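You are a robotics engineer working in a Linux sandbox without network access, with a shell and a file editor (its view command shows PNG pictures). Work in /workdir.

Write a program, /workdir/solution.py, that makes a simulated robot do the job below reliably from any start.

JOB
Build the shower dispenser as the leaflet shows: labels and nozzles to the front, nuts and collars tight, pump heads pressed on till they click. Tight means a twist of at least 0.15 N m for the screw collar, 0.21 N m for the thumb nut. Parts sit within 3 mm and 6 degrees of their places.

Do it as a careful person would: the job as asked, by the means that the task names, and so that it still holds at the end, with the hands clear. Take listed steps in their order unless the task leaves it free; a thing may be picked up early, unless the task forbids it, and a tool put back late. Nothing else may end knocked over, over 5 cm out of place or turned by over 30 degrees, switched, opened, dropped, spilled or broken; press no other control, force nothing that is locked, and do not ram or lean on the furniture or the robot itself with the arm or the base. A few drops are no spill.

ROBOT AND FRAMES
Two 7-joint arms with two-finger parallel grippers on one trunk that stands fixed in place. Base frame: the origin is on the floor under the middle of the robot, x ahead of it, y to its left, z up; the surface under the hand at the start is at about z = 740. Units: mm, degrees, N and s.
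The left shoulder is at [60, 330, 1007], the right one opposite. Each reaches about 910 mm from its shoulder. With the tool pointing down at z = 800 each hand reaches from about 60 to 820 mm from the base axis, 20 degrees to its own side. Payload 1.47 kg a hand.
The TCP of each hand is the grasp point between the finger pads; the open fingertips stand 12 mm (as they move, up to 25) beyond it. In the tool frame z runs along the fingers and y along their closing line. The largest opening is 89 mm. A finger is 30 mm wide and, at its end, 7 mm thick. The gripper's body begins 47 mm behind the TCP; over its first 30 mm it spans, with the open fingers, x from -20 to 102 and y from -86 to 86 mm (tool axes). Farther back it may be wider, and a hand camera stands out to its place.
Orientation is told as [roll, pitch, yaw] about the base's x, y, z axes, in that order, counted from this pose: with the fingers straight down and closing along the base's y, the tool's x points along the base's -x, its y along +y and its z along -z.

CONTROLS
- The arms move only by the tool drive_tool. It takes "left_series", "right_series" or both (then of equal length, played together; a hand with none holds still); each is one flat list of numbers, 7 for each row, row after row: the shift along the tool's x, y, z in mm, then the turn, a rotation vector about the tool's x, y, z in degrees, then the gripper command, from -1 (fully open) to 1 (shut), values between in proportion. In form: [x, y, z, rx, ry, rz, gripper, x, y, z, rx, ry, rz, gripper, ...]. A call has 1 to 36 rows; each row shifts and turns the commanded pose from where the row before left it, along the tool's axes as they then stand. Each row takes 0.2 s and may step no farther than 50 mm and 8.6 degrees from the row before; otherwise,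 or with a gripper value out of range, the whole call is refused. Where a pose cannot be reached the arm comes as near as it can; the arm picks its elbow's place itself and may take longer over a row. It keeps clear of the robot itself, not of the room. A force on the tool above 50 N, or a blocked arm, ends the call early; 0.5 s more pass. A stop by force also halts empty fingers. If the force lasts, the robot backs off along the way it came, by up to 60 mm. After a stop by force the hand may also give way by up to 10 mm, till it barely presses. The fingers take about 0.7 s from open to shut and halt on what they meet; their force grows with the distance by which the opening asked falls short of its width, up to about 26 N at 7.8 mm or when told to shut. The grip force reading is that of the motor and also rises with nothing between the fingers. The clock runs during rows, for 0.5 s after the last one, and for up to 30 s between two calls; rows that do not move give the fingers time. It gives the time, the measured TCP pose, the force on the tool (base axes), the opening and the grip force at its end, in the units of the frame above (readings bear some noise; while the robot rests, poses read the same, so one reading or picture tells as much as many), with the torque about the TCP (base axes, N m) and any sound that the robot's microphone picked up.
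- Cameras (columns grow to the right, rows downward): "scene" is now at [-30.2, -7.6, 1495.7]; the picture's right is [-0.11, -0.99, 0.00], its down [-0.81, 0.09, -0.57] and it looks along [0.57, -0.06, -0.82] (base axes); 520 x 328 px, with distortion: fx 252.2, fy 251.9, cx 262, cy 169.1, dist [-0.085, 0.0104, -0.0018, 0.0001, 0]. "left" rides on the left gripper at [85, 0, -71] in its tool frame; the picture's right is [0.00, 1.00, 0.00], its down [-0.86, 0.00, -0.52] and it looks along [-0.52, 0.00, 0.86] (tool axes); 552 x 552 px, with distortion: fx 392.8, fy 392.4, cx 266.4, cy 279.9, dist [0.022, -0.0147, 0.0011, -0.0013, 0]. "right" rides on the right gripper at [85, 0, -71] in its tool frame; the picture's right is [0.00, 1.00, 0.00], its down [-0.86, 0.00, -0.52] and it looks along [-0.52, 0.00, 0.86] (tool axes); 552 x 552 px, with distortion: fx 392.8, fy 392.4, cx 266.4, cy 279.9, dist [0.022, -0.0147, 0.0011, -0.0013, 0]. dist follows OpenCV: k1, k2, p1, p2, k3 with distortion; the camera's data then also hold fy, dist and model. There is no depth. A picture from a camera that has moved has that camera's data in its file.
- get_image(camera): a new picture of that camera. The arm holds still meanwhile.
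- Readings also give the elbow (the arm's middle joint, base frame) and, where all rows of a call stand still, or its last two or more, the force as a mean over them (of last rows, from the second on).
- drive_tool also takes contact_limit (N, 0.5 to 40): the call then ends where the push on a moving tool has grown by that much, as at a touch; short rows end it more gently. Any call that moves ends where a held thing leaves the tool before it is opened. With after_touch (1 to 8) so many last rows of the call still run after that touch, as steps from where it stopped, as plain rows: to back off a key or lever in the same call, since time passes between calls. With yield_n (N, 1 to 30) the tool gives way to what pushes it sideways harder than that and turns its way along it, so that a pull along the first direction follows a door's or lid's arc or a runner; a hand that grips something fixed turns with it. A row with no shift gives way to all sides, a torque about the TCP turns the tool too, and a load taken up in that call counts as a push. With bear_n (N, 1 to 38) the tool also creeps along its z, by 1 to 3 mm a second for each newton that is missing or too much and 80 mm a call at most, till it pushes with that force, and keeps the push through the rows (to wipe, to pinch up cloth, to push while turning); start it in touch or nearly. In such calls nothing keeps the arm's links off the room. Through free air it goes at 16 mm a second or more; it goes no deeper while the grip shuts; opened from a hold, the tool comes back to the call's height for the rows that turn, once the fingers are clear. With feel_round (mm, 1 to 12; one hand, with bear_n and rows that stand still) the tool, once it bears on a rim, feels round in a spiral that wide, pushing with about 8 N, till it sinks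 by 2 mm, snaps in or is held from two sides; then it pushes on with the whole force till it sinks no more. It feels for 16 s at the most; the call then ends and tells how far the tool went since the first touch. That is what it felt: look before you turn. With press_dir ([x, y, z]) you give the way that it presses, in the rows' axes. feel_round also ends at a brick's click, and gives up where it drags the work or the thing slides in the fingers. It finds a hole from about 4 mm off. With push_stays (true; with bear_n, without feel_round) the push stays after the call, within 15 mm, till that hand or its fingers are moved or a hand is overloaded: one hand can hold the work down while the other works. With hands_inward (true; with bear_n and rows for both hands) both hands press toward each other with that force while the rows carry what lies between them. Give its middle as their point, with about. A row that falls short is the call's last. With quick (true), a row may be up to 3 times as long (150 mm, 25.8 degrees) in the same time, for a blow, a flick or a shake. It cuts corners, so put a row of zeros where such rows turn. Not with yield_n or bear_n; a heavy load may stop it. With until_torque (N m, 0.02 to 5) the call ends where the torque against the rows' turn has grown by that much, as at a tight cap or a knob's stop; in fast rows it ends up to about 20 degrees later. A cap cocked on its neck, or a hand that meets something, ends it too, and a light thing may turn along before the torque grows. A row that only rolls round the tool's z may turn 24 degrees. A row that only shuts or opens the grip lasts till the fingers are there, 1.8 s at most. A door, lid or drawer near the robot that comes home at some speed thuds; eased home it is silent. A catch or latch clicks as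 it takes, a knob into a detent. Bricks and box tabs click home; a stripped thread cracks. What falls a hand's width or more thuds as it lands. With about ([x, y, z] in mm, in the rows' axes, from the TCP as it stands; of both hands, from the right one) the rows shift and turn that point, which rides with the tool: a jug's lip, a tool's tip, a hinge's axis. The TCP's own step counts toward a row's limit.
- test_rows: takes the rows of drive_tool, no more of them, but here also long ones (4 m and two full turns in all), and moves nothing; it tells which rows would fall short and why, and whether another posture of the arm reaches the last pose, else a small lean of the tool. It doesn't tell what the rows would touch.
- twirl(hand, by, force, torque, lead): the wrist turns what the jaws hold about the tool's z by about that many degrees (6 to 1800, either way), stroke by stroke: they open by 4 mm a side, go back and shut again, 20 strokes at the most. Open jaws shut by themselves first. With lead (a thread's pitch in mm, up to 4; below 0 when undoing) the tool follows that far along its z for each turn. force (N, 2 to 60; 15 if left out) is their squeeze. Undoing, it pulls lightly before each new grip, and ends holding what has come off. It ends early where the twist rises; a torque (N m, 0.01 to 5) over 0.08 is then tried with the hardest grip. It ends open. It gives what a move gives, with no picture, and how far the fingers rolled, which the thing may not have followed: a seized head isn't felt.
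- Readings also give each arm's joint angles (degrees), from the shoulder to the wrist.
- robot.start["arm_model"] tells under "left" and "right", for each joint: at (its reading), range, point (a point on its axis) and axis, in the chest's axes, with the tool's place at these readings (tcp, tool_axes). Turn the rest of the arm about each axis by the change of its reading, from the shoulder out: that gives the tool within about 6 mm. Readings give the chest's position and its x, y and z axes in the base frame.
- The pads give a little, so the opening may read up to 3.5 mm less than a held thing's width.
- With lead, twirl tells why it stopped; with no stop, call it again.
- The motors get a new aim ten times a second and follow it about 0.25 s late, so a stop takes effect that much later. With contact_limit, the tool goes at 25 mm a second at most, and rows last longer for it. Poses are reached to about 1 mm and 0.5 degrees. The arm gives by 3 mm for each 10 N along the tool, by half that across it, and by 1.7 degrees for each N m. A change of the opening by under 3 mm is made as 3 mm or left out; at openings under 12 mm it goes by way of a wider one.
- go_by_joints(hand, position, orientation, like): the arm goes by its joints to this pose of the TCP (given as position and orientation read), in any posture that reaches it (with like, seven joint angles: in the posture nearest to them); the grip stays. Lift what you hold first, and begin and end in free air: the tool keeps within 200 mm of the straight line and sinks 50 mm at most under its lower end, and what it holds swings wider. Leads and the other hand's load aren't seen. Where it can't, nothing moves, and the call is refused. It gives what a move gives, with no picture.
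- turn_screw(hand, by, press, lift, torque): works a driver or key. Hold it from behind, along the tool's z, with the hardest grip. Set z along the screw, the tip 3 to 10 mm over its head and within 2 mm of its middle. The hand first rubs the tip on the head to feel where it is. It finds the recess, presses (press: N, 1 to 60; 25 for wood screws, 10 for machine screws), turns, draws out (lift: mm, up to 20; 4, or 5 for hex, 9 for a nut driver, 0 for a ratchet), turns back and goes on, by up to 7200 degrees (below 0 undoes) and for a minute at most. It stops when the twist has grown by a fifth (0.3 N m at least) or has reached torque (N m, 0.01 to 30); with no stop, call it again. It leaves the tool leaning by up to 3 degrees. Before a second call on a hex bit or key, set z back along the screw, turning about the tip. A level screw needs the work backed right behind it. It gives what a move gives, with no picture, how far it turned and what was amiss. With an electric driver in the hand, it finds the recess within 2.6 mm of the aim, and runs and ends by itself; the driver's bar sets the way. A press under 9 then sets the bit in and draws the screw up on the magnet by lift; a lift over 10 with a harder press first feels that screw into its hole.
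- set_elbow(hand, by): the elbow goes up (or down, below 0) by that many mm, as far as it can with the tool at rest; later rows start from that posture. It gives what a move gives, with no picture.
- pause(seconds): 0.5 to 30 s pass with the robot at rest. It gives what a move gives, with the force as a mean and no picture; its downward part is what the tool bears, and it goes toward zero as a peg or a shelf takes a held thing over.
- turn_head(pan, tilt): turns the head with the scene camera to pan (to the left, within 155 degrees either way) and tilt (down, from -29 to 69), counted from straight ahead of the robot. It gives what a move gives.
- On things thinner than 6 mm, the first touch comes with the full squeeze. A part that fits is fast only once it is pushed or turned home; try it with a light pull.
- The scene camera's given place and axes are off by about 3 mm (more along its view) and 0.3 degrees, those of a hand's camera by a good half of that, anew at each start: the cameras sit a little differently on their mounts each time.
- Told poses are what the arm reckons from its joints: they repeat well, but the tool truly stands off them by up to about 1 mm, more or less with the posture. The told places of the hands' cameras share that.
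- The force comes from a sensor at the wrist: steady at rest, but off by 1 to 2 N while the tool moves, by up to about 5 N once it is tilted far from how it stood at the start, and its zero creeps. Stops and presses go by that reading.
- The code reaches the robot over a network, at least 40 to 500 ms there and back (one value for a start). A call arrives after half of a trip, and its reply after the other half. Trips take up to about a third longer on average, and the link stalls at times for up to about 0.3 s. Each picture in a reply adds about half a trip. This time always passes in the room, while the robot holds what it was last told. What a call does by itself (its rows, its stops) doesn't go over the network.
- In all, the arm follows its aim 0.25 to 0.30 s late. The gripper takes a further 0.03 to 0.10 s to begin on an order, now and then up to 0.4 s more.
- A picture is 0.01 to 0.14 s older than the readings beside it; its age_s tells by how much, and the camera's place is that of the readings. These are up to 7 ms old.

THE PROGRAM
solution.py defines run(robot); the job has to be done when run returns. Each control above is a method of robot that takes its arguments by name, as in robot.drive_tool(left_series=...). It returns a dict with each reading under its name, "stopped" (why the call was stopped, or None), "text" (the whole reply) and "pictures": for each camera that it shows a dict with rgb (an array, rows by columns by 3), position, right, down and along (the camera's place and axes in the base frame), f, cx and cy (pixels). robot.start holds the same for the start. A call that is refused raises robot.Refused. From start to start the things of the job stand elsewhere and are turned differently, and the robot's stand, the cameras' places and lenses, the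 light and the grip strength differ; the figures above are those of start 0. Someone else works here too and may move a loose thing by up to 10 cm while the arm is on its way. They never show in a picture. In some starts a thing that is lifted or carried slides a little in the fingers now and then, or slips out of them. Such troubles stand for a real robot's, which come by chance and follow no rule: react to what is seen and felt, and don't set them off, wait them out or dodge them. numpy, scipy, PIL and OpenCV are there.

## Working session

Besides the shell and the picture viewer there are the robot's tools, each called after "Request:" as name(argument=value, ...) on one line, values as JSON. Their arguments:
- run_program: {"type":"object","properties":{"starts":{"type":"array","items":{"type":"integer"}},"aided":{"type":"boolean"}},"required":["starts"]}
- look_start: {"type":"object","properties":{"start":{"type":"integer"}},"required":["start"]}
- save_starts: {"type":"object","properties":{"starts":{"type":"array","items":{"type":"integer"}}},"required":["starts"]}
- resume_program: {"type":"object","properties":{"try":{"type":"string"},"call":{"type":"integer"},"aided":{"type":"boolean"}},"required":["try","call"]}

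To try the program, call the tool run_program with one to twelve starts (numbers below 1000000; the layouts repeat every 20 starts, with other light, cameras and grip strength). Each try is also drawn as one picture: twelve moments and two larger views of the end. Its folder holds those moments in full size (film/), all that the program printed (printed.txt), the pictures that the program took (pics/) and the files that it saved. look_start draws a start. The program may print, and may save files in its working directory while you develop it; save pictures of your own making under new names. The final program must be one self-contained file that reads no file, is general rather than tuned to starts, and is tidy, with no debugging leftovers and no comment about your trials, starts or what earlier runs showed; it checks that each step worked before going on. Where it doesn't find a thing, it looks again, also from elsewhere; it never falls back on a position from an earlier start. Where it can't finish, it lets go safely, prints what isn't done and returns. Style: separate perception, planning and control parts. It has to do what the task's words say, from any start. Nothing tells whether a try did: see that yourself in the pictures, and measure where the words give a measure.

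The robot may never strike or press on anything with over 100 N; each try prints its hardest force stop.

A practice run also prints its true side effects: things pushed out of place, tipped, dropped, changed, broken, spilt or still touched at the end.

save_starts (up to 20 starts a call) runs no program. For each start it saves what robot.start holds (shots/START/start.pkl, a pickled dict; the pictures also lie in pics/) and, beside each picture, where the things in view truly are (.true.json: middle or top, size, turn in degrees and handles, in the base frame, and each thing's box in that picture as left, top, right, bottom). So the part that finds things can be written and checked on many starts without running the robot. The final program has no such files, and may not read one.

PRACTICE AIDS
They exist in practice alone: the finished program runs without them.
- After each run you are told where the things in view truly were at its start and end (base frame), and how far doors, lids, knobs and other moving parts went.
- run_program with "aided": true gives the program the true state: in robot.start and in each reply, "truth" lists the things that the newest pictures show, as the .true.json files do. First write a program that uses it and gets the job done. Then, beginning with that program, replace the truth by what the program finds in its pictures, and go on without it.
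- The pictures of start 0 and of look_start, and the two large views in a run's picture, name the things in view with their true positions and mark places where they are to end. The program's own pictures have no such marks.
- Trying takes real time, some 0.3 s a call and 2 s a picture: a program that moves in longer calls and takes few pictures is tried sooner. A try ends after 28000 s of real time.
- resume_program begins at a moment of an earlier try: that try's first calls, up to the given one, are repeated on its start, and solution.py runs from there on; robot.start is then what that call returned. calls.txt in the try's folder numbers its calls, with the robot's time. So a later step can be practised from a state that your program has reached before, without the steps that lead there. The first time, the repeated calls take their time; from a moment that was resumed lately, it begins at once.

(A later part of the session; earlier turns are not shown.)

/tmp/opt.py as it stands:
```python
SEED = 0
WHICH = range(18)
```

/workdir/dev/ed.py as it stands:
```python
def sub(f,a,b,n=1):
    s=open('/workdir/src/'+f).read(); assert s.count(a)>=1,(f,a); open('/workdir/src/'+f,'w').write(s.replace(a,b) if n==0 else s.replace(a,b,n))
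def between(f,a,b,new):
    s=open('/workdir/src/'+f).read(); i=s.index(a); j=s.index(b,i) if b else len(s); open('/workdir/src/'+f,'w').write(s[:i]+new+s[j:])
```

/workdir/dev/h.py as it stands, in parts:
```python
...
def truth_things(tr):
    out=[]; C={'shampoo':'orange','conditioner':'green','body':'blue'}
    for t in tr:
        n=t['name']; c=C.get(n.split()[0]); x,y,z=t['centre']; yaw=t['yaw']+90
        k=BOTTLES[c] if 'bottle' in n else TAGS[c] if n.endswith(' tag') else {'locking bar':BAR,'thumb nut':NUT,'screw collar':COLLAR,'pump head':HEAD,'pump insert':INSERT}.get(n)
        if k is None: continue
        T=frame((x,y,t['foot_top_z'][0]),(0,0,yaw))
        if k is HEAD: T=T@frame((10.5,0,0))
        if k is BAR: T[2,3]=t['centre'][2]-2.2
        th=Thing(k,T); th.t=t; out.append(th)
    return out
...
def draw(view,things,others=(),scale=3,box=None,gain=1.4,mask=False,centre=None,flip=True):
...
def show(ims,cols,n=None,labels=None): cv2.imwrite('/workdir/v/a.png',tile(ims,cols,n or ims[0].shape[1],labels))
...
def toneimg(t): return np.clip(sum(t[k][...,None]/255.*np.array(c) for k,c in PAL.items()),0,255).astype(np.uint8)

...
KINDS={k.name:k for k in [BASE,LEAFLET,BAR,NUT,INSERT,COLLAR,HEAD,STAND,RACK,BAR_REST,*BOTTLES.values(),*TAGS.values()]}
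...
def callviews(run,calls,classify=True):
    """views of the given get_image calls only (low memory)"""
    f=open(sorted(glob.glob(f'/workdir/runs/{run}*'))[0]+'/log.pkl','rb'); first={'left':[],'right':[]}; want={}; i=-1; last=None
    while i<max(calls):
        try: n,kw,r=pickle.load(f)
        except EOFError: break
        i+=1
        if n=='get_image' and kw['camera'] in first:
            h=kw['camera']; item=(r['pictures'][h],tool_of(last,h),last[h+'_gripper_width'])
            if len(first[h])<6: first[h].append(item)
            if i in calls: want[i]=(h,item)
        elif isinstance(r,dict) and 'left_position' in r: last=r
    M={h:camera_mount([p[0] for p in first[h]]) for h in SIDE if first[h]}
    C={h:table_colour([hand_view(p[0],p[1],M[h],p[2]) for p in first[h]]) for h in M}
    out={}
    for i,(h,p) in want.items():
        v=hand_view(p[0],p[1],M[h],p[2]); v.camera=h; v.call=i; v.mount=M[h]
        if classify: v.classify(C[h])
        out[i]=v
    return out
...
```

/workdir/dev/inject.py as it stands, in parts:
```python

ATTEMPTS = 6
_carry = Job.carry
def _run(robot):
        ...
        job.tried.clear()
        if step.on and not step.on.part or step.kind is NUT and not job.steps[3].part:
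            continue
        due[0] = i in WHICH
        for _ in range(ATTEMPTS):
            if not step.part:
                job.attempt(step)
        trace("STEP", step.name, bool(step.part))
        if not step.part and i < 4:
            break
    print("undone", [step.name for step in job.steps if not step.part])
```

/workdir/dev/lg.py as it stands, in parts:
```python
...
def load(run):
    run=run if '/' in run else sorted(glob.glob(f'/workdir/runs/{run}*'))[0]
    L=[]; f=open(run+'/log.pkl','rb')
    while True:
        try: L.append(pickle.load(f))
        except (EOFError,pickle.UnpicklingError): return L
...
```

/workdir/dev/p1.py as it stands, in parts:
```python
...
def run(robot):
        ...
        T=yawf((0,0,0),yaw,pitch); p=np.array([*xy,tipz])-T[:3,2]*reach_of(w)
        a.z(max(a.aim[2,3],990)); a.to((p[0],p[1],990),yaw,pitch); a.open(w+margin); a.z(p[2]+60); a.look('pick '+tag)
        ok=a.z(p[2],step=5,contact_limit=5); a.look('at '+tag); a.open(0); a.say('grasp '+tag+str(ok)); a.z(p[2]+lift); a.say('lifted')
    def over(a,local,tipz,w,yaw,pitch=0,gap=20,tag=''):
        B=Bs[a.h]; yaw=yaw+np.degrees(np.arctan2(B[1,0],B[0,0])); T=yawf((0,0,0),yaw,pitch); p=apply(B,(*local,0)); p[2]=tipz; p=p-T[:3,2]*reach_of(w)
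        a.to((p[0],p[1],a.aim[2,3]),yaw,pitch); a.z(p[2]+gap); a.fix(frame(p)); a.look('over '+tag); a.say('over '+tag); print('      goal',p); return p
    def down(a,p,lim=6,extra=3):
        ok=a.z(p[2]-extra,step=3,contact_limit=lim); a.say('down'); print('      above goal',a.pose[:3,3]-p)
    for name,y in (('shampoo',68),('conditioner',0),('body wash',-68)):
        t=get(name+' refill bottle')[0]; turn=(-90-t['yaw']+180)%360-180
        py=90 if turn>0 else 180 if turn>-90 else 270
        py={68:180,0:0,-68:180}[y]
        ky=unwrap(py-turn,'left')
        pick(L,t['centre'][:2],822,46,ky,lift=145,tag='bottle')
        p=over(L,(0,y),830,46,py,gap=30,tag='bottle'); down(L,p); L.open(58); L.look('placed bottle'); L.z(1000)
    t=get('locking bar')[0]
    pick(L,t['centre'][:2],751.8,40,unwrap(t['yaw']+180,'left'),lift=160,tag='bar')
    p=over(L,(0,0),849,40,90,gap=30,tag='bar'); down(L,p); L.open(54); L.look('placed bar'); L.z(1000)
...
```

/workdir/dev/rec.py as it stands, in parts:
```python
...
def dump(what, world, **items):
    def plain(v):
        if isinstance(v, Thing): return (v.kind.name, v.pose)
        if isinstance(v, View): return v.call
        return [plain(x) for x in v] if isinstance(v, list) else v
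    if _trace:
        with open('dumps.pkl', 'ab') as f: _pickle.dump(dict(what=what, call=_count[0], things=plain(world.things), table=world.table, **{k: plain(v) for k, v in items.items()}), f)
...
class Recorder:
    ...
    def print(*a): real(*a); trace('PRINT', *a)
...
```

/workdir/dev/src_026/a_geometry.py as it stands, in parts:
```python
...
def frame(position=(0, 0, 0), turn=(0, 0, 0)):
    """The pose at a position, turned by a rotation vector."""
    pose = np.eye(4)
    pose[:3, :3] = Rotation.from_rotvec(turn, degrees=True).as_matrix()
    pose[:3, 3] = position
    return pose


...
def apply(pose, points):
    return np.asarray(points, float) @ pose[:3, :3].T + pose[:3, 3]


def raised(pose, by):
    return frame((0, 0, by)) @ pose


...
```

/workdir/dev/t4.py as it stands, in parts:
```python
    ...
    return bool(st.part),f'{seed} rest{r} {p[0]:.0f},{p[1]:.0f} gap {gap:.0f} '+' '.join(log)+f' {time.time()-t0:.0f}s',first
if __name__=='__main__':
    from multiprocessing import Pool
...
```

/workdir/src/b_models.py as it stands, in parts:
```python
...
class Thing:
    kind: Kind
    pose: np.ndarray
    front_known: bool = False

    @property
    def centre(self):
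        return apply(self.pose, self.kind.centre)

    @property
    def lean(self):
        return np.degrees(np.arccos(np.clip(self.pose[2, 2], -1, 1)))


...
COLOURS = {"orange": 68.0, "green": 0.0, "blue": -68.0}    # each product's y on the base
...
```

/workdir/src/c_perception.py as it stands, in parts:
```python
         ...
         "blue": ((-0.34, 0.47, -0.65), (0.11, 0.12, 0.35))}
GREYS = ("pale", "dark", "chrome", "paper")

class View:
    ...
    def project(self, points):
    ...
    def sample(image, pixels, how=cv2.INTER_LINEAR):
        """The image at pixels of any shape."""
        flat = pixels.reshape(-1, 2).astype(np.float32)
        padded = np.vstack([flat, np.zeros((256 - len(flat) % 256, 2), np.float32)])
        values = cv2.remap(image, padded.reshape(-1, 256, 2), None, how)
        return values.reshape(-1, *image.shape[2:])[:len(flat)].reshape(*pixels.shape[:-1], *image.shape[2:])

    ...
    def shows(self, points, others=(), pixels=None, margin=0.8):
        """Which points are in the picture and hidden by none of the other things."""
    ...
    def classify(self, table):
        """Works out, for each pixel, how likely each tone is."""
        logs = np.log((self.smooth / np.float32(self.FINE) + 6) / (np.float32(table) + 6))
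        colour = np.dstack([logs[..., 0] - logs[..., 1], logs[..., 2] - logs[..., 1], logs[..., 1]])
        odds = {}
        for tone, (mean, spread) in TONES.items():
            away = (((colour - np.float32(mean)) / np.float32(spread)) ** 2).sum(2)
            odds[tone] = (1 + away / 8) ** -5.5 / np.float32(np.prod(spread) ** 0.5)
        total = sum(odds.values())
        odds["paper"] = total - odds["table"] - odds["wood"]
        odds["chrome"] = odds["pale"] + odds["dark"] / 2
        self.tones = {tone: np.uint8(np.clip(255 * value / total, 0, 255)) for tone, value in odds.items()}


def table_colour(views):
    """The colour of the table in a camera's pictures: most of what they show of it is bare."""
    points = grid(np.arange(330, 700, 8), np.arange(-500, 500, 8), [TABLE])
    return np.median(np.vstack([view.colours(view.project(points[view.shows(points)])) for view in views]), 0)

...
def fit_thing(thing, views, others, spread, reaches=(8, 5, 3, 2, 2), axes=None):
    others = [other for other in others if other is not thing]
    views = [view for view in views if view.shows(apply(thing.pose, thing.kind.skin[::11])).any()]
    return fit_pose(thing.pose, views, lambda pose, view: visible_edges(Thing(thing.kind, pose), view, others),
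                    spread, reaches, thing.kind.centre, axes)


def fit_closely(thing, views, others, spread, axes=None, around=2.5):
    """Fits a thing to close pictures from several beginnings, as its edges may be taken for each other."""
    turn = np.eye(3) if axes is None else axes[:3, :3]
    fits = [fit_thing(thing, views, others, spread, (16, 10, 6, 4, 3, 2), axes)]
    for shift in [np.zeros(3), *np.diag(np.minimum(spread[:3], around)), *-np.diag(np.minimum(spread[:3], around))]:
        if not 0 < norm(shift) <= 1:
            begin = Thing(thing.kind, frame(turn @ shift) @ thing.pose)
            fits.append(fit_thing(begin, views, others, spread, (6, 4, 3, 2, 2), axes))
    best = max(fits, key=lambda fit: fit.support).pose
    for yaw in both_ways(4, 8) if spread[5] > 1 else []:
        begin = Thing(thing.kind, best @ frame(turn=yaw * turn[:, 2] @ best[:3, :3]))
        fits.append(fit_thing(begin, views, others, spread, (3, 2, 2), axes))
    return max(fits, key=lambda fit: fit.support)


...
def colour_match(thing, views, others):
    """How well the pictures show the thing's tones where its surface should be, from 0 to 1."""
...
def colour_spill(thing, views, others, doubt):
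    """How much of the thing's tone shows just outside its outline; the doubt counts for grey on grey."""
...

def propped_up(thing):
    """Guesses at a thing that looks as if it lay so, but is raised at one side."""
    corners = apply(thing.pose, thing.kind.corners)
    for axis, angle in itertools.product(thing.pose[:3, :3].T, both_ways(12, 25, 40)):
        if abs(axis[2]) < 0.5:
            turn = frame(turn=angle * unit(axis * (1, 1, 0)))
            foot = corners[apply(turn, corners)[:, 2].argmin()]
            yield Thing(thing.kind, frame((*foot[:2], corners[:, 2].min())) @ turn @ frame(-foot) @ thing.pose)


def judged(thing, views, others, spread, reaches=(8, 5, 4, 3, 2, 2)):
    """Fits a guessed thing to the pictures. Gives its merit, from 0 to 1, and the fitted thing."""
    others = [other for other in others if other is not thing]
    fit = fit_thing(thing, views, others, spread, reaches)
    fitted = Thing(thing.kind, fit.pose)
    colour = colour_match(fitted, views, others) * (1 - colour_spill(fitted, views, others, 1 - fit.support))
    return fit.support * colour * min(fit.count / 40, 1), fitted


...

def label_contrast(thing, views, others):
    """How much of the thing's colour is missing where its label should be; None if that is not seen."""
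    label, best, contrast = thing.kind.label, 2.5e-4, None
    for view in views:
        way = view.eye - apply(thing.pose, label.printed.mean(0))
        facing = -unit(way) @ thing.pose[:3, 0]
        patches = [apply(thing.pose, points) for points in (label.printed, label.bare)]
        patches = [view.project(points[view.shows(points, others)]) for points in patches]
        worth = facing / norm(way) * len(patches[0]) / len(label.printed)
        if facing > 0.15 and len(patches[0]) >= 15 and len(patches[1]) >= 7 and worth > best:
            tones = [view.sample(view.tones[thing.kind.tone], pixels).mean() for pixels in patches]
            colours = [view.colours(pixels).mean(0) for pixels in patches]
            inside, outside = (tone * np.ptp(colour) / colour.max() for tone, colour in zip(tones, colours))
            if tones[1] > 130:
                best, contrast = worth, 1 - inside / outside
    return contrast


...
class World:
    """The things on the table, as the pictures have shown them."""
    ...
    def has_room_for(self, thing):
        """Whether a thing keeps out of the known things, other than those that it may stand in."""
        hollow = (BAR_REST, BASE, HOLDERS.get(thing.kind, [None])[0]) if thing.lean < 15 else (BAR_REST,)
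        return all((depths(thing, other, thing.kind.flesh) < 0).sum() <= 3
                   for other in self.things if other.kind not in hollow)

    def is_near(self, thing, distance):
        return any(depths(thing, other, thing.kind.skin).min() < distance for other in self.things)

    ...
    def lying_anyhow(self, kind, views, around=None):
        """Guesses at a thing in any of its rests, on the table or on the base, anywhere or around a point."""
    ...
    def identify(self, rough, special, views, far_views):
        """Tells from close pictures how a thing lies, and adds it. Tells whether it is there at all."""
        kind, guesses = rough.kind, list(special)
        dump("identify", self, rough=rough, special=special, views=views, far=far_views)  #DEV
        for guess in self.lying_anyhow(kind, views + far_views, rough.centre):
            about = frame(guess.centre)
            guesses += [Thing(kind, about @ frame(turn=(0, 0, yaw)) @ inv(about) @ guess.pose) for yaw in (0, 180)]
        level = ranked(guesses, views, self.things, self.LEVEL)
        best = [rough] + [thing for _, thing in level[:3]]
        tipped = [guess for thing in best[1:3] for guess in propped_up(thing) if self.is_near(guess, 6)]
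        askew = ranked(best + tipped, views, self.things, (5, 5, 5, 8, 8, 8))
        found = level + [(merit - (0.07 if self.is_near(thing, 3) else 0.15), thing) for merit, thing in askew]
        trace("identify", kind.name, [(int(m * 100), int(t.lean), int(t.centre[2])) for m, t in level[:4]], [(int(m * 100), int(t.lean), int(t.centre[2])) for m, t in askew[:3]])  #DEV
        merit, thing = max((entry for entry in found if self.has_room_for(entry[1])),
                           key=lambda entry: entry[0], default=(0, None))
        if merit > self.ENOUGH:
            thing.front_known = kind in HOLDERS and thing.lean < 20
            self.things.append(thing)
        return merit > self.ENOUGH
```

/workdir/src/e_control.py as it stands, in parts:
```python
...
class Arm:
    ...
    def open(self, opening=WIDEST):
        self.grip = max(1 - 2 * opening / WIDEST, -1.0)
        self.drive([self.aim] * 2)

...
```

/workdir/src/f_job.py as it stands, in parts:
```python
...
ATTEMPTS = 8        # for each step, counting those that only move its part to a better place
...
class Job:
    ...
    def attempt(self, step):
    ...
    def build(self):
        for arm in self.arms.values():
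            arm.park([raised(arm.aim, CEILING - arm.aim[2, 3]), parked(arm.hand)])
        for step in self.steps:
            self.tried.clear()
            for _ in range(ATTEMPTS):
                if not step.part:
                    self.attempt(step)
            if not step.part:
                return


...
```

```bash
cd /workdir; for s in 1 6; do grep "INJECT\|seek\|identify\|survey\|PRINT\|HEARD\|PLAN\|RELAY\|still\|short" runs/027_start$s/trace.txt | cut -c1-210 | head -32; echo; done
```

```text
61 survey 23 []
62 RELAY pump head right 10.1 [594.1,-226.4,749.2] 0.0 [372.,-323.,740.] 0.0
90 INJECT pump head 28 30 [372.2,-322.9,815.1] 75.0
91 PRINT Trouble: injected.
150 seek pump head 54.5 [368.3,-330.7,749.2] 0.0
174 identify pump head [(40, 0, 749), (21, 180, 749), (17, 89, 748), (16, 89, 762)] [(47, 0, 748), (47, 0, 748), (33, 175, 746)]
174 survey 23 []
183 PLAN orange bottle left 1.5 [367.9,71.3,801.] 0.0 tilt 0.0
226 PLAN green bottle left 3.7 [634.8,127.4,801.] 0.0 tilt 15.0
247 INJECT green bottle 7 38 [629.3,122.1,890.3] 150.0
248 HEARD thud
248 PRINT Trouble: injected.
307 still blue bottle 27.0
307 seek green bottle 17.8 [688.8,318.3,763.] 90.0
331 identify green bottle [(3, 89, 763), (3, 89, 763), (3, 0, 801), (2, 0, 801)] [(7, 90, 762), (4, 88, 764), (4, 0, 800)]
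331 seek green bottle 7.3 [732.7,297.1,763.] 90.0
355 identify green bottle [(3, 89, 763), (2, 89, 763), (2, 0, 801), (2, 0, 801)] [(4, 90, 762), (3, 89, 762), (3, 90, 763)]
355 seek green bottle 6.4 [702.1,293.4,801.] 0.0
379 identify green bottle [(8, 0, 801), (8, 0, 801), (3, 89, 763), (3, 89, 763)] [(9, 0, 800), (9, 0, 800), (4, 88, 764)]
379 seek green bottle 5.3 [693.2,361.4,801.] 0.0
403 identify green bottle [(5, 0, 801), (4, 0, 801), (4, 89, 763), (3, 89, 763)] [(6, 2, 801), (6, 2, 801), (5, 88, 765)]
403 survey 22 ['green bottle']
473 still blue bottle 23.4
473 seek green bottle 11.5 [703.1,300.8,763.] 90.0
497 identify green bottle [(7, 0, 801), (7, 0, 801), (3, 89, 763), (3, 89, 763)] [(8, 0, 802), (8, 0, 802), (7, 89, 764)]
497 seek green bottle 11.2 [715.,291.8,801.] 0.0
521 identify green bottle [(9, 0, 801), (9, 0, 801), (4, 89, 763), (4, 89, 763)] [(11, 1, 800), (11, 1, 800), (11, 1, 800)]
521 seek green bottle 7.4 [733.2,298.9,763.] 90.0
545 identify green bottle [(3, 89, 763), (2, 0, 801), (2, 0, 801), (2, 89, 763)] [(3, 0, 801), (3, 88, 762), (3, 0, 801)]
545 survey 22 ['green bottle']
545 PRINT Trouble: no green bottle is to be found.
599 still blue bottle 20.5

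61 survey 23 []
62 PLAN orange bottle left 1.7 [724.1,302.3,801.] 0.0 tilt 0.0
82 INJECT orange bottle 12 19 [656.5,180.9,889.6] 150.0
83 PRINT Trouble: injected.
142 seek orange bottle 18.2 [632.2,276.,801.] 0.0
166 identify orange bottle [(24, 89, 763), (12, 89, 763), (2, 0, 801), (2, 0, 801)] [(30, 90, 761), (20, 86, 763), (17, 90, 762)]
166 survey 23 []
174 PRINT Trouble: there is no way to take the orange bottle to its place.
228 seek orange bottle 18.6 [632.5,275.7,801.] 0.0
252 identify orange bottle [(6, 89, 763), (6, 89, 763), (2, 0, 801), (2, 0, 801)] [(7, 0, 802), (7, 92, 763), (6, 130, 787)]
252 seek orange bottle 15.7 [628.4,289.1,763.] 90.0
276 identify orange bottle [(5, 89, 763), (4, 89, 763), (2, 0, 801), (2, 0, 801)] [(7, 90, 763), (5, 89, 762), (5, 91, 763)]
276 survey 22 ['orange bottle']
346 seek orange bottle 60.7 [638.6,312.9,763.] 90.0
370 identify orange bottle [(7, 89, 763), (4, 0, 801), (4, 89, 763), (4, 0, 801)] [(50, 90, 762), (8, 88, 763), (5, 0, 800)]
370 survey 23 []
371 PLAN orange bottle left 8.1 [639.,313.1,762.7] 90.1 tilt -30.0
423 PLAN green bottle left 1.8 [542.7,403.1,801.] 0.0 tilt 0.0
445 INJECT green bottle 32 38 [587.3,75.1,890.2] 150.0
446 PRINT Trouble: injected.
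505 seek green bottle 13.9 [476.2,-83.3,801.] 0.0
529 identify green bottle [(12, 0, 801), (12, 0, 801), (6, 89, 763), (5, 89, 763)] [(13, 0, 801), (12, 0, 801), (12, 0, 801)]
529 seek green bottle 13.8 [461.8,-84.5,763.] 90.0
553 identify green bottle [(5, 0, 801), (5, 0, 801), (5, 89, 763), (4, 89, 763)] [(8, 2, 801), (8, 2, 801), (6, 88, 763)]
553 seek green bottle 10.0 [424.2,-136.3,801.] 0.0
577 identify green bottle [(11, 0, 801), (10, 0, 801), (5, 89, 763), (4, 89, 763)] [(10, 0, 798), (10, 0, 798), (5, 92, 761)]
577 seek screw collar 80.6 [509.5,-228.4,748.] 0.0
601 identify screw collar [(44, 0, 748), (44, 0, 748), (32, 180, 748), (32, 179, 748)] [(62, 0, 746), (62, 0, 746), (62, 0, 746)]
601 seek pump head 54.5 [556.2,-239.9,749.2] 0.0
625 identify pump head [(35, 0, 749), (18, 89, 762), (17, 89, 762), (13, 0, 749)] [(47, 1, 747), (45, 0, 748), (20, 92, 761)]
625 seek pump head 54.7 [556.2,-239.9,749.2] 0.0
649 identify pump head [(34, 0, 749), (22, 89, 762), (21, 89, 748), (19, 89, 762)] [(48, 0, 748), (47, 0, 748), (30, 0, 751)]
```

```bash
cd /workdir; cat >> dev/h.py <<'E'

def rundir(run):
    return '/workdir/runs/'+run if os.path.isdir('/workdir/runs/'+run) else sorted(glob.glob(f'/workdir/runs/{run}*'))[0]
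def dumps(run):
    f=open(rundir(run)+'/dumps.pkl','rb'); out=[]
    while True:
        try: out.append(pickle.load(f))
        except EOFError: return out
def thing_of(t): return Thing(KINDS[t[0]],t[1],True)
def case(run,call,what):
    d=[d for d in dumps(run) if d['call']==call and d['what']==what][-1]
    W=World.__new__(World); W.table=d['table']; W.things=[thing_of(t) for t in d['things']]
    V=callviews(run,d['far']+d.get('views',[])); d=dict(d,W=W,far=[V[i] for i in d['far']],views=[V[i] for i in d.get('views',[])],special=[thing_of(t) for t in d['special']])
    if 'rough' in d: d['rough']=thing_of(d['rough'])
    else: d['kind']=KINDS[d['kind']]
    return d
def tonecrop(v,p,box=260,scale=2):
    c=(v.project(np.array(p,float))+.5)*scale; im=cv2.resize(toneimg(v.tones),None,fx=scale,fy=scale); return cv2.getRectSubPix(im,(box,box),(float(c[0]),float(c[1])))[::-1,::-1]
def nearest_views(V,p,n):
    V=sorted([v for v in V if v.shows(np.array([p],float))[0]],key=lambda v:norm(v.eye-p))[:n]
    return V+[V[-1]]*(n-len(V))
E
sed -i "s#f=open(sorted(glob.glob(f'/workdir/runs/{run}\*'))\[0\]+'/log.pkl','rb')#f=open(rundir(run)+'/log.pkl','rb')#" dev/h.py; grep -c "rundir(run)" dev/h.py
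cat > /tmp/l.py <<'E'
exec(open('/workdir/dev/h.py').read())
ims=[]
for run,call,p in (('027_start1',331,(705,328,763)),('027_start6',529,(450,-109,763))):
    d=case(run,call,'identify'); V=nearest_views(d['far'],p,3)+d['views']
    ims+=[draw(v,[d['rough']],scale=1.5 if i<3 else 0.9,box=260,centre=np.array(p,float)) for i,v in enumerate(V)]+[tonecrop(v,p,260,1.5 if i<3 else 0.9) for i,v in enumerate(V)]
show(ims,6,260)
E
python3 /tmp/l.py
```

```text
3
```

View /workdir/v/a.png

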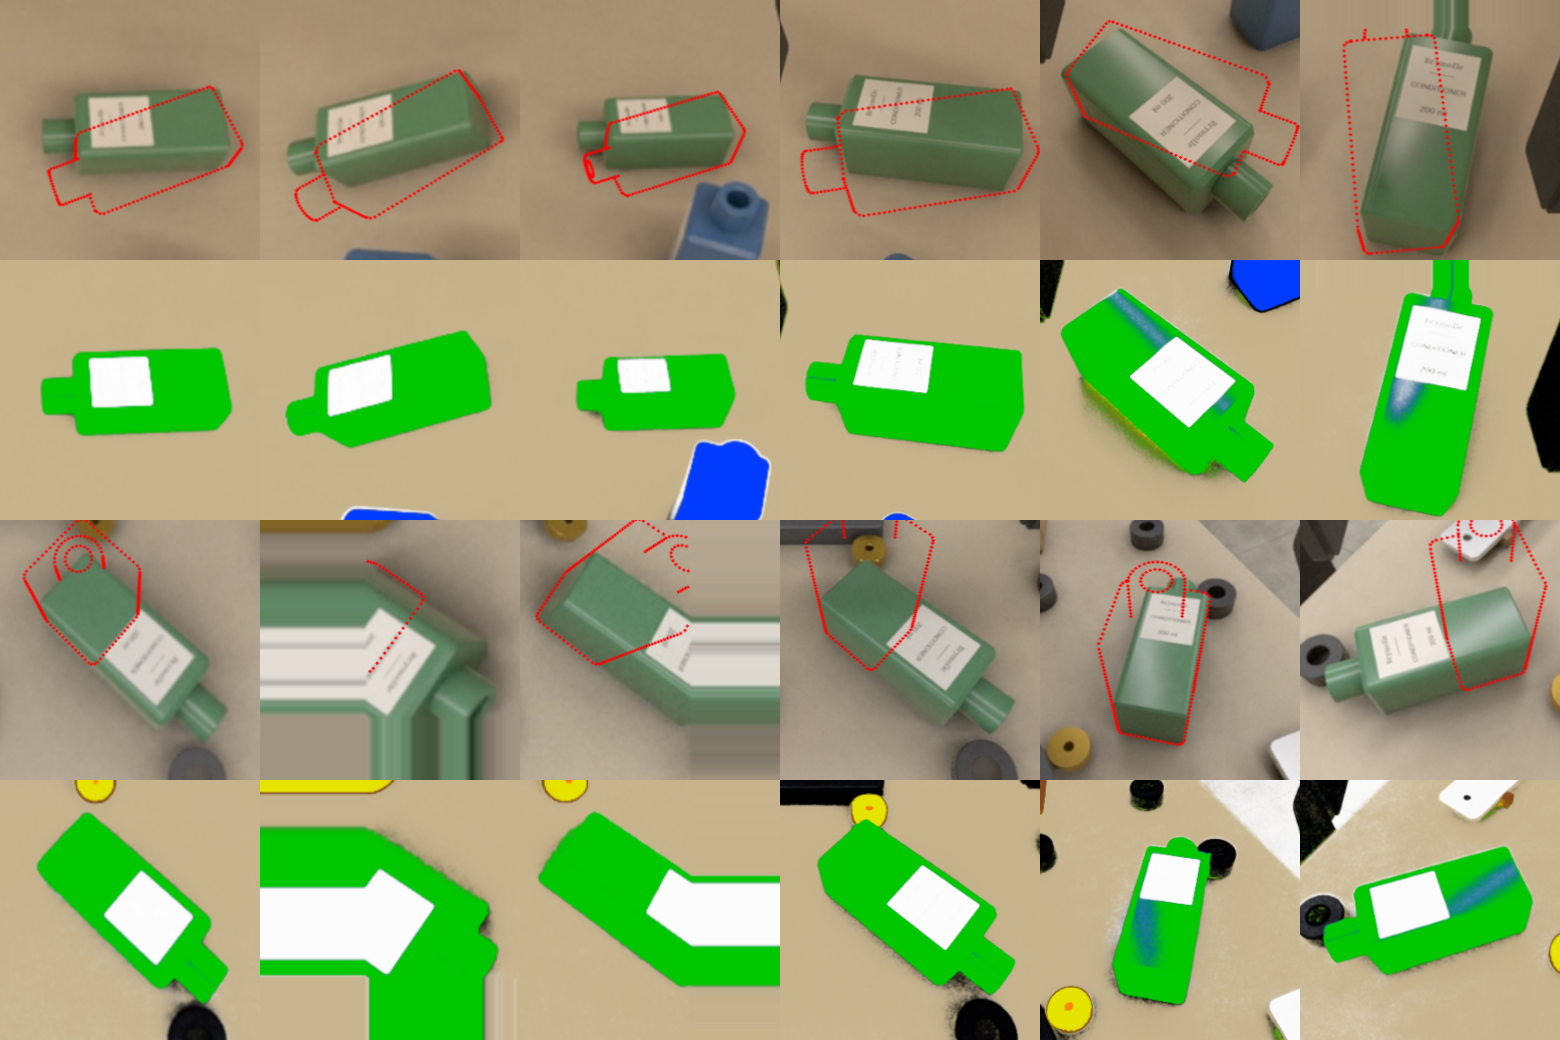

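```bash
cd /workdir; cat > /tmp/e.py <<'E'
exec(open('/workdir/dev/ed.py').read())
C='c_perception.py'; F='f_job.py'
sub(C,'''        self.tones = {tone: np.uint8(np.clip(255 * value / total, 0, 255)) for tone, value in odds.items()}
''','''        self.tones = {tone: np.uint8(np.clip(255 * value / total, 0, 255)) for tone, value in odds.items()}
        for tone in COLOURS:
            bare, around = self.tones[tone], np.zeros_like(self.open)
            for patch in cv2.findContours(np.uint8(bare > 128), cv2.RETR_EXTERNAL, cv2.CHAIN_APPROX_SIMPLE)[0]:
                cv2.fillConvexPoly(around, cv2.convexHull(patch), 1)
            self.tones["bare " + tone], self.tones[tone] = bare, np.maximum(bare, around * self.tones["pale"])
''')
sub(C,'''"""Works out, for each pixel, how likely each tone is."""''','''"""Works out, for each pixel, how likely each tone is. A label counts to the colour round it."""''')
sub(C,'''tones = [view.sample(view.tones[thing.kind.tone], pixels)''','''tones = [view.sample(view.tones["bare " + thing.kind.tone], pixels)''')
between(C,'def judged','def label_contrast','''def judged(thing, views, others, spread, reaches):
    """Fits a guessed thing to the pictures. Gives its merit, from 0 to 1, and the fitted thing."""
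    others = [other for other in others if other is not thing]
    fit = fit_thing(thing, views, others, spread, reaches)
    fitted, support = Thing(thing.kind, fit.pose), fit.support
    if reaches is CLOSE_REACHES and fit.count:
        fits = [fit_thing(fitted, [view], others, (0.3, 0.3, 0.3, 0, 0, 0), (3, 2)) for view in views]
        support = sum(one.support * one.count for one in fits) / max(sum(one.count for one in fits), 1)
    colour = colour_match(fitted, views, others) * (1 - colour_spill(fitted, views, others, 1 - support))
    return support * colour * min(fit.count / 40, 1), fitted


def ranked(guesses, views, others, spread, reaches=FAR_REACHES):
    """The guessed things, fitted to the pictures, with their merits, the best first."""
    return sorted((judged(guess, views, others, spread, reaches) for guess in guesses), key=lambda entry: -entry[0])


''')
sub(C,'''GREYS = (''','''FAR_REACHES = (8, 5, 4, 3, 2, 2)        # how many pixels off an edge is looked for, round by round of a fit
CLOSE_REACHES = (16, 10, 6, 4, 3, 2)
GREYS = (''')
sub(C,'''spread, (16, 10, 6, 4, 3, 2), axes)''','''spread, CLOSE_REACHES, axes)''')
between(C,'''        kind, guesses = rough.kind, list(special)''','''        found = level +''','''        kind, guesses = rough.kind, [rough, *special]
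        dump("identify", self, rough=rough, special=special, views=views, far=far_views)  #DEV
        for guess in self.lying_anyhow(kind, views + far_views, rough.centre):
            about = frame(guess.centre)
            guesses += [Thing(kind, about @ frame(turn=(0, 0, yaw)) @ inv(about) @ guess.pose) for yaw in (0, 180)]
        level = ranked(guesses, views, self.things, self.LEVEL, CLOSE_REACHES)
        best = [thing for _, thing in level[:3]]
        tipped = [guess for thing in best[:2] for guess in propped_up(thing) if self.is_near(guess, 6)]
        askew = ranked(best + tipped, views, self.things, (5, 5, 5, 8, 8, 8), CLOSE_REACHES)
''')
E
python3 /tmp/e.py; cat > dev/ev.py <<'E'
"""python3 dev/ev.py RUN[,RUN] [seek|identify] [calls]: re-evaluates dumped searches against the truth"""
exec(open('/workdir/dev/h.py').read())
NAMES={'orange':'shampoo','green':'conditioner','blue':'body wash'}
def truth_of(run,d,kind):
    n=kind.name.split(); name=kind.name if n[0] not in NAMES else NAMES[n[0]]+(' refill bottle' if n[1]=='bottle' else ' tag')
    f=open(rundir(run)+'/log.pkl','rb'); T=[]; lo=min(d['far'][-12:]); known=[thing_of(t).centre for t in d['things'] if t[0]==kind.name]
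    for i in range(d['call']+1):
        r=pickle.load(f)[2]
        if i>=lo and isinstance(r,dict): T+=[t for t in r.get('truth') or [] if t['name']==name]
    return max(T,key=lambda t:min([norm(k-t['centre']) for k in known]+[999])) if T else None
def one(a):
    run,call,what,tr=a; cv2.setNumThreads(1); d=case(run,call,what); W=d['W']; t0=time.time(); c=np.array(tr['centre'])
    f=lambda m,t: f"{m*100:.0f}@{norm(t.centre-c):.0f}/{t.lean:.0f}"
    if what=='seek':
        k=d['kind']; R=ranked(d['special']+W.lying_anyhow(k,d['far']),d['far'],W.things,World.LEVEL)
        out=' '.join(f(m,t) for m,t in [x for x in R if W.has_room_for(x[1])][:5])
    else:
        k=d['rough'].kind; L=[]; globals()['trace']=lambda *a:L.append(a)
        ok=W.identify(d['rough'],d['special'],d['views'],d['far']); out=f"rough {norm(d['rough'].centre-c):.0f} "+(f(0,W.things[-1])[1:] if ok else 'NONE')+f' {L[-1][2][:3]} {L[-1][3][:2]}'.replace(', ',',')
    return f"{run[-7:]} {call} {what[:2]} {k.name} {c.round().astype(int)} z{tr['foot_top_z']} {out} {time.time()-t0:.0f}s"
if __name__=='__main__':
    jobs=[]; seen=set()
    for run in sys.argv[1].split(','):
        for d in dumps(run):
            if len(sys.argv)>2 and d['what'] not in sys.argv[2] or len(sys.argv)>3 and d['call'] not in eval(sys.argv[3]): continue
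            k=KINDS[d.get('kind') or d['rough'][0]]; tr=truth_of(run,d,k)
            if tr is None: print(run,d['call'],k.name,'no truth'); continue
            key=(run,d['what'],k.name,tuple(np.round(np.array(tr['centre'])/5)),d['what']=='identify' and norm(thing_of(d['rough']).centre-tr['centre'])>40)
            if key not in seen or len(sys.argv)>3: seen.add(key); jobs.append((run,d['call'],d['what'],tr))
    from multiprocessing import Pool
    print('\n'.join(Pool(2,maxtasksperchild=1).map(one,jobs,1)))
E
time python3 dev/ev.py 027_start1,027_start6; grep -n "short of" -B12 runs/027_start6/trace.txt | cut -c1-200 | head -30
```

```text
_start1 150 se pump head [ 369 -331  749] z[740.0, 759.0] 55@1/0 41@1/180 34@23/0 34@3/90 28@23/180 41s
_start1 174 id pump head [ 369 -331  749] z[740.0, 759.0] rough 1 @1/0 [(55,0,749),(55,0,749),(23,180,749)] [(54,0,748),(54,0,748)] 3s
_start1 307 se green bottle [705 328 763] z[740.0, 786.0] 80@3/90 50@23/90 11@20/90 8@48/0 7@53/0 17s
_start1 331 id green bottle [705 328 763] z[740.0, 786.0] rough 19 @23/90 [(42,89,763),(14,89,763),(9,89,763)] [(52,88,761),(21,91,761)] 2s
_start1 355 id green bottle [705 328 763] z[740.0, 786.0] rough 42 @0/90 [(72,89,763),(12,89,763),(3,0,801)] [(83,89,761),(15,83,760)] 2s
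_start6 142 se orange bottle [639 313 763] z[740.0, 786.0] 83@1/90 55@23/90 29@18/90 19@54/0 9@41/0 18s
_start6 166 id orange bottle [639 313 763] z[740.0, 786.0] rough 53 @0/90 [(71,89,763),(22,89,763),(7,0,801)] [(68,90,762),(26,84,761)] 2s
_start6 276 id orange bottle [639 313 763] z[740.0, 786.0] rough 26 @0/90 [(65,89,763),(19,89,763),(7,89,763)] [(63,90,762),(25,89,761)] 2s
_start6 505 se green bottle [ 451 -112  763] z[740.0, 786.0] 70@2/90 53@21/90 13@54/0 13@48/0 10@42/0 18s
_start6 529 id green bottle [ 451 -112  763] z[740.0, 786.0] rough 54 @23/90 [(34,89,763),(15,89,763),(13,0,801)] [(50,89,760),(22,88,760)] 3s
_start6 553 id green bottle [ 451 -112  763] z[740.0, 786.0] rough 30 @22/90 [(39,89,763),(16,89,763),(9,0,801)] [(45,89,761),(19,90,761)] 3s
_start6 577 se screw collar [ 512 -228  748] z[740.0, 756.0] 81@3/0 67@3/180 25@996/180 25@10/90 22@996/0 9s
_start6 601 id screw collar [ 512 -228  748] z[740.0, 756.0] rough 3 @1/0 [(75,0,748),(74,0,748),(74,0,748)] [(75,0,746),(75,0,746)] 1s
_start6 601 se pump head [ 558 -240  749] z[740.0, 759.0] 55@2/0 51@40/0 32@21/0 32@39/90 30@43/90 40s
_start6 625 id pump head [ 558 -240  749] z[740.0, 759.0] rough 2 @40/0 [(45,0,749),(39,0,749),(16,89,762)] [(50,0,748),(48,1,747)] 2s
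_start6 882 se green bottle [ 453 -111  763] z[740.0, 786.0] 69@3/90 52@21/90 17@49/0 11@54/0 10@42/0 18s
_start6 906 id green bottle [ 453 -111  763] z[740.0, 786.0] rough 24 @23/90 [(31,89,763),(18,89,763),(6,89,763)] [(42,87,760),(22,90,761)] 2s
_start6 930 id green bottle [ 453 -111  763] z[740.0, 786.0] rough 53 @2/90 [(56,89,763),(16,89,763),(11,0,801)] [(77,89,761),(77,89,761)] 4s
_start6 978 se pump head [ 591 -229  749] z[740.0, 759.0] 46@5/0 28@23/0 12@179/90 12@178/0 12@174/180 27s
_start6 1002 id pump head [ 591 -229  749] z[740.0, 759.0] rough 5 @2/0 [(45,0,749),(45,0,749),(24,180,749)] [(46,0,748),(45,0,748)] 6s
65-743 seek green bottle 11.6 [474.1,-82.7,763.] 90.0
66-767 identify green bottle [(6, 0, 801), (5, 0, 801), (5, 89, 763), (4, 89, 763)] [(7, 1, 800), (6, 1, 800), (5, 93, 763)]
67-767 seek green bottle 7.3 [426.4,-138.9,801.] 0.0
68-791 identify green bottle [(9, 0, 801), (9, 0, 801), (5, 89, 763), (4, 89, 763)] [(12, 0, 799), (12, 0, 799), (5, 90, 762)]
69-791 survey 22 ['green bottle']
70-792 RELAY pump head right 9.5 [594.5,-223.5,749.2] 0.0 [481.3,-150.,740.] 0.0
71-797 sight 0.73 0.72 158 [-0.2,0.,-0.8,0.,0.,-6.8]
72-803 sight 0.75 0.81 155 [0.,-0.2,-0.5,0.,0.,1.9]
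73-809 sight 0.69 0.67 127 [0.,0.,0.,0.,0.,-2.3]
74-813 width 7.3 [-0.3,-0.7,-0.8,0.,-0.2,0.1]
75-815 gripped 0.64 [-0.1,-0.6,0.4] [0.9,0.,0.,0.,0.,0.]
76-816 route [[597, -207, 833], [526, -179, 833], [454, -150, 833], [454, -150, 798]]
77:819 PRINT Trouble: the right arm ended 14 mm and 0 degrees short of its pose.
78:823 PRINT Trouble: the right arm ended 14 mm and 0 degrees short of its pose.
real	2m14.490s
user	4m10.794s
sys	0m4.139s
```

```bash
cd /workdir; cat > /tmp/e.py <<'E'
exec(open('/workdir/dev/ed.py').read())
C='c_perception.py'; F='f_job.py'
between(C,'''        for guess in self.lying_anyhow(kind, views + far_views''','''        level = ranked''','''        for guess in self.lying_anyhow(kind, views + far_views, rough.centre):
            guesses += [guess, *turned_round(guess)]
''')
sub(C,'def propped_up','''def turned_round(thing):
    """Guesses at a thing that looks as if it lay so, but lies end for end."""
    body = thing.kind.solids[0]
    for middle in (thing.centre, apply(thing.pose, (body.low + body.high) / 2)):
        yield Thing(thing.kind, frame(middle, (0, 0, 180)) @ frame(-middle) @ thing.pose)


def propped_up''')
E
python3 /tmp/e.py; time python3 dev/ev.py 027_start1,027_start6 identify "[331,529,553,906]";  printf 'SEED = 0\nWHICH = range(18)\n' > /tmp/opt.py; sed -i 's/^ATTEMPTS = 6/ATTEMPTS = 5/; s/        if not step.part and i < 4:/        if not step.part and i < 3:/' dev/inject.py; python3 - <<'E'
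s=open('/workdir/dev/inject.py').read()
s=s.replace("""        for _ in range(ATTEMPTS):
            if not step.part:
                job.attempt(step)
""","""        lost = 0
        for _ in range(ATTEMPTS + 1):
            if not step.part and lost < 2:
                job.attempt(step)
                lost += job.plan is None
""")
open('/workdir/dev/inject.py','w').write(s)
E
dev/build.sh "/tmp/opt.py dev/inject.py"
```

```text
_start1 331 id green bottle [705 328 763] z[740.0, 786.0] rough 19 @0/90 [(71,89,763),(42,89,763),(14,89,763)] [(80,89,761),(52,88,761)] 2s
_start6 529 id green bottle [ 451 -112  763] z[740.0, 786.0] rough 54 @1/90 [(73,89,763),(34,89,763),(15,89,763)] [(83,89,760),(83,89,760)] 3s
_start6 553 id green bottle [ 451 -112  763] z[740.0, 786.0] rough 30 @1/90 [(69,89,763),(39,89,763),(16,89,763)] [(69,89,761),(69,89,761)] 3s
_start6 906 id green bottle [ 453 -111  763] z[740.0, 786.0] rough 24 @1/90 [(68,89,763),(31,89,763),(18,89,763)] [(82,89,761),(82,89,761)] 3s
2080 solution.py
real	0m9.225s
user	0m15.936s
sys	0m0.412s
```

```bash
cd /workdir; cat > /tmp/e.py <<'E'
exec(open('/workdir/dev/ed.py').read())
C='c_perception.py'; B='b_models.py'
sub(B,'''    @property
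    def lean(self):''','''    @property
    def foot(self):
        return apply(self.pose, self.kind.corners)[:, 2].min()

    @property
    def lean(self):''')
sub(C,'''"""Fits a guessed thing to the pictures. Gives its merit, from 0 to 1, and the fitted thing."""''','''"""Fits a guessed thing to the pictures, on the same floor. Gives its merit, from 0 to 1, and the thing."""''')
sub(C,'''min(fit.count / 40, 1), fitted
''','''min(fit.count / 40, 1), Thing(thing.kind, raised(fit.pose, thing.foot - fitted.foot))
''')
sub(C,'''ranked(guesses, views, self.things, self.LEVEL, CLOSE_REACHES)''','''ranked(guesses, views, self.things, (6, 6, 2, 0, 0, 8), CLOSE_REACHES)''')
sub(C,'''frame((*foot[:2], corners[:, 2].min()))''','''frame((*foot[:2], thing.foot))''')
E
python3 /tmp/e.py; time python3 dev/ev.py 027_start1,027_start6 identify "[174,331,529,601,1002]"; dev/build.sh "/tmp/opt.py dev/inject.py"
```

```text
_start1 174 id pump head [ 369 -331  749] z[740.0, 759.0] rough 1 @0/0 [(55,0,749),(55,0,749),(37,180,749)] [(54,0,749),(53,0,749)] 2s
_start1 331 id green bottle [705 328 763] z[740.0, 786.0] rough 19 @0/90 [(77,89,763),(48,89,763),(19,89,763)] [(80,89,763),(52,88,764)] 2s
_start6 529 id green bottle [ 451 -112  763] z[740.0, 786.0] rough 54 @1/90 [(86,89,763),(51,89,763),(21,89,763)] [(83,89,763),(83,89,763)] 2s
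_start6 601 id screw collar [ 512 -228  748] z[740.0, 756.0] rough 3 @1/0 [(75,0,748),(74,0,748),(74,0,748)] [(75,0,748),(75,0,748)] 1s
_start6 1002 id pump head [ 591 -229  749] z[740.0, 759.0] rough 5 @3/0 [(44,0,749),(43,0,749),(32,0,749)] [(46,0,749),(46,0,749)] 5s
2084 solution.py
real	0m13.377s
user	0m19.423s
sys	0m0.439s
```

Request:
run_program(starts=[1,6], aided=true)

```text
start 1: the program ran to its end; ended at 2451 s after 1393 calls; force stops 0; side effects: none; picture: runs/028_start1/film.png
truly, at the start (base frame, mm): shampoo refill bottle middle [370.0, 71.0, 801.0], turned 177.0 degrees; pump insert middle [502.0, -443.0, 815.0], turned -97.0 degrees; shampoo tag middle [428.0, 247.0, 765.0], turned -122.0 degrees; conditioner refill bottle middle [637.0, 128.0, 801.0], turned 123.0 degrees; pump insert middle [556.0, -449.0, 815.0], turned -97.0 degrees; conditioner tag middle [485.0, 341.0, 765.0], turned -122.0 degrees; body wash refill bottle middle [593.0, 265.0, 801.0], turned 173.0 degrees; body wash tag middle [456.0, 294.0, 765.0], turned -122.0 degrees; locking bar middle [480.0, 38.0, 754.0], turned -89.0 degrees; screw collar middle [415.0, -137.0, 748.0], turned -92.0 degrees; pump head middle [709.0, -177.0, 749.0], turned -35.0 degrees; screw collar middle [439.0, -249.0, 748.0], turned -104.0 degrees; pump head middle [619.0, -316.0, 749.0], turned -89.0 degrees; screw collar middle [501.0, -362.0, 748.0], turned -134.0 degrees; pump head middle [596.0, -227.0, 749.0], turned -41.0 degrees; thumb nut middle [554.0, 153.0, 747.0], turned -126.0 degrees
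truly, at the end (base frame, mm): shampoo refill bottle middle [621.0, 17.0, 807.0], turned -90.0 degrees; pump insert middle [502.0, -443.0, 815.0], turned -97.0 degrees; shampoo tag middle [428.0, 247.0, 765.0], turned -122.0 degrees; conditioner refill bottle middle [623.0, -50.0, 807.0], turned -90.0 degrees; pump insert middle [556.0, -449.0, 815.0], turned -97.0 degrees; conditioner tag middle [485.0, 341.0, 765.0], turned -122.0 degrees; body wash refill bottle middle [452.0, -51.0, 780.0], turned -145.0 degrees; pump insert middle [611.0, -455.0, 815.0], turned -97.0 degrees; body wash tag middle [456.0, 294.0, 765.0], turned -122.0 degrees; locking bar middle [461.0, 57.0, 754.0], turned -99.0 degrees; screw collar middle [415.0, -137.0, 748.0], turned -92.0 degrees; screw collar middle [439.0, -249.0, 748.0], turned -104.0 degrees; pump head middle [619.0, -316.0, 749.0], turned -89.0 degrees; screw collar middle [501.0, -362.0, 748.0], turned -134.0 degrees; pump head middle [340.0, -356.0, 749.0], turned -29.0 degrees; thumb nut middle [554.0, 153.0, 747.0], turned -126.0 degrees
Trouble: injected.
Trouble: injected.
Trouble: injected.
Trouble: something is in the way of the fingers at the blue bottle.
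Trouble: something is in the way of the fingers at the blue bottle.
Trouble: the blue bottle does not go in.
Trouble: the blue bottle is no longer where it was.
Trouble: the blue bottle is no longer where it was.
undone ['blue bottle', 'locking bar', 'left thumb nut', 'right thumb nut', 'insert of the orange bottle', 'insert of the green bottle', 'insert of the blue bottle', 'collar of the orange bottle', 'collar of the green bottle', 'collar of the blue bottle', 'head of the orange bottle', 'head of the green bottle', 'head of the blue bottle', 'orange tag', 'green tag', 'blue tag']

start 6: the program ran to its end; ended at 10294 s after 6054 calls; force stops 0; side effects: sd collar0 on the floor; sd tag0 on the floor; sd bottle0 was dropped, not set down; sd bottle2 was dropped, not set down; sd nut1 was dropped, not set down; sd bottle1 was dropped, not set down; picture: runs/028_start6/film.png
truly, at the start (base frame, mm): shampoo refill bottle middle [725.0, 302.0, 801.0], turned -34.0 degrees; pump insert middle [499.0, -317.0, 815.0], turned -115.0 degrees; shampoo tag middle [429.0, 355.0, 765.0], turned -66.0 degrees; conditioner refill bottle middle [543.0, 403.0, 801.0], turned 53.0 degrees; pump insert middle [548.0, -340.0, 815.0], turned -115.0 degrees; conditioner tag middle [385.0, 456.0, 765.0], turned -66.0 degrees; body wash refill bottle middle [696.0, 161.0, 801.0], turned -23.0 degrees; pump insert middle [598.0, -364.0, 815.0], turned -115.0 degrees; body wash tag middle [407.0, 405.0, 765.0], turned -66.0 degrees; locking bar middle [433.0, 116.0, 754.0], turned -98.0 degrees; screw collar middle [384.0, -146.0, 748.0], turned -70.0 degrees; pump head middle [637.0, -131.0, 749.0], turned -40.0 degrees; screw collar middle [507.0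, -201.0, 748.0], turned -86.0 degrees; pump head middle [579.0, -204.0, 749.0], turned 154.0 degrees; screw collar middle [392.0, -250.0, 748.0], turned -129.0 degrees; pump head middle [466.0, -81.0, 749.0], turned -172.0 degrees
truly, at the end (base frame, mm): shampoo refill bottle middle [622.0, 118.0, 807.0], turned -89.0 degrees; conditioner refill bottle middle [622.0, 50.0, 807.0], turned -89.0 degrees; pump insert middle [565.0, 0.0, 771.0], turned 173.0 degrees; conditioner tag middle [495.0, 104.0, 760.0], turned 116.0 degrees; body wash refill bottle middle [622.0, -18.0, 807.0], turned -91.0 degrees; body wash tag middle [585.0, -19.0, 775.0], turned 90.0 degrees; locking bar middle [622.0, 49.0, 849.0], turned -90.0 degrees; pump head middle [461.0, -57.0, 749.0], turned 34.0 degrees; screw collar middle [622.0, 50.0, 865.0], turned -103.0 degrees; pump head middle [384.0, -116.0, 748.0], turned 80.0 degrees; screw collar middle [622.0, 118.0, 865.0], turned -152.0 degrees; pump head middle [610.0, 118.0, 903.0], turned -90.0 degrees; thumb nut middle [622.0, -72.0, 859.0], turned -93.0 degrees; thumb nut middle [598.0, 155.0, 776.0], turned -137.0 degrees; tag block middle [404.0, 404.0, 750.0], turned -67.0 degrees; pump block middle [548.0, -340.0, 792.0], turned -25.0 degrees
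Trouble: injected.
Trouble: injected.
Trouble: injected.
Trouble: injected.
Trouble: there is no way to take the locking bar to its place.
Trouble: injected.
Trouble: there is no way to take the thumb nut to its place.
Trouble: there is no way to take the thumb nut to its place.
Trouble: injected.
Trouble: injected.
Trouble: injected.
Trouble: there is no way to take the pump insert to its place.
Trouble: there is no way to take the pump insert to its place.
Trouble: injected.
Trouble: injected.
Trouble: there is no way to take the screw collar to its place.
Trouble: no screw collar is to be found.
Trouble: injected.
Trouble: injected.
Trouble: the left arm stopped in row 17 (left hand): the held thing left the tool; the commanded pose is now the measured one.
Trouble: injected.
Trouble: no orange tag is to be found.
Trouble: no orange tag is to be found.
Trouble: injected.
Trouble: no green tag is to be found.
Trouble: no green tag is to be found.
Trouble: injected.
Trouble: the fingers missed the blue tag.
Trouble: the blue tag is no longer where it was.
Trouble: the blue tag is no longer where it was.
Trouble: the blue tag is no longer where it was.
Trouble: the blue tag is no longer where it was.
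undone ['left thumb nut', 'insert of the blue bottle', 'collar of the blue bottle', 'head of the green bottle', 'head of the blue bottle', 'orange tag', 'green tag', 'blue tag']
```

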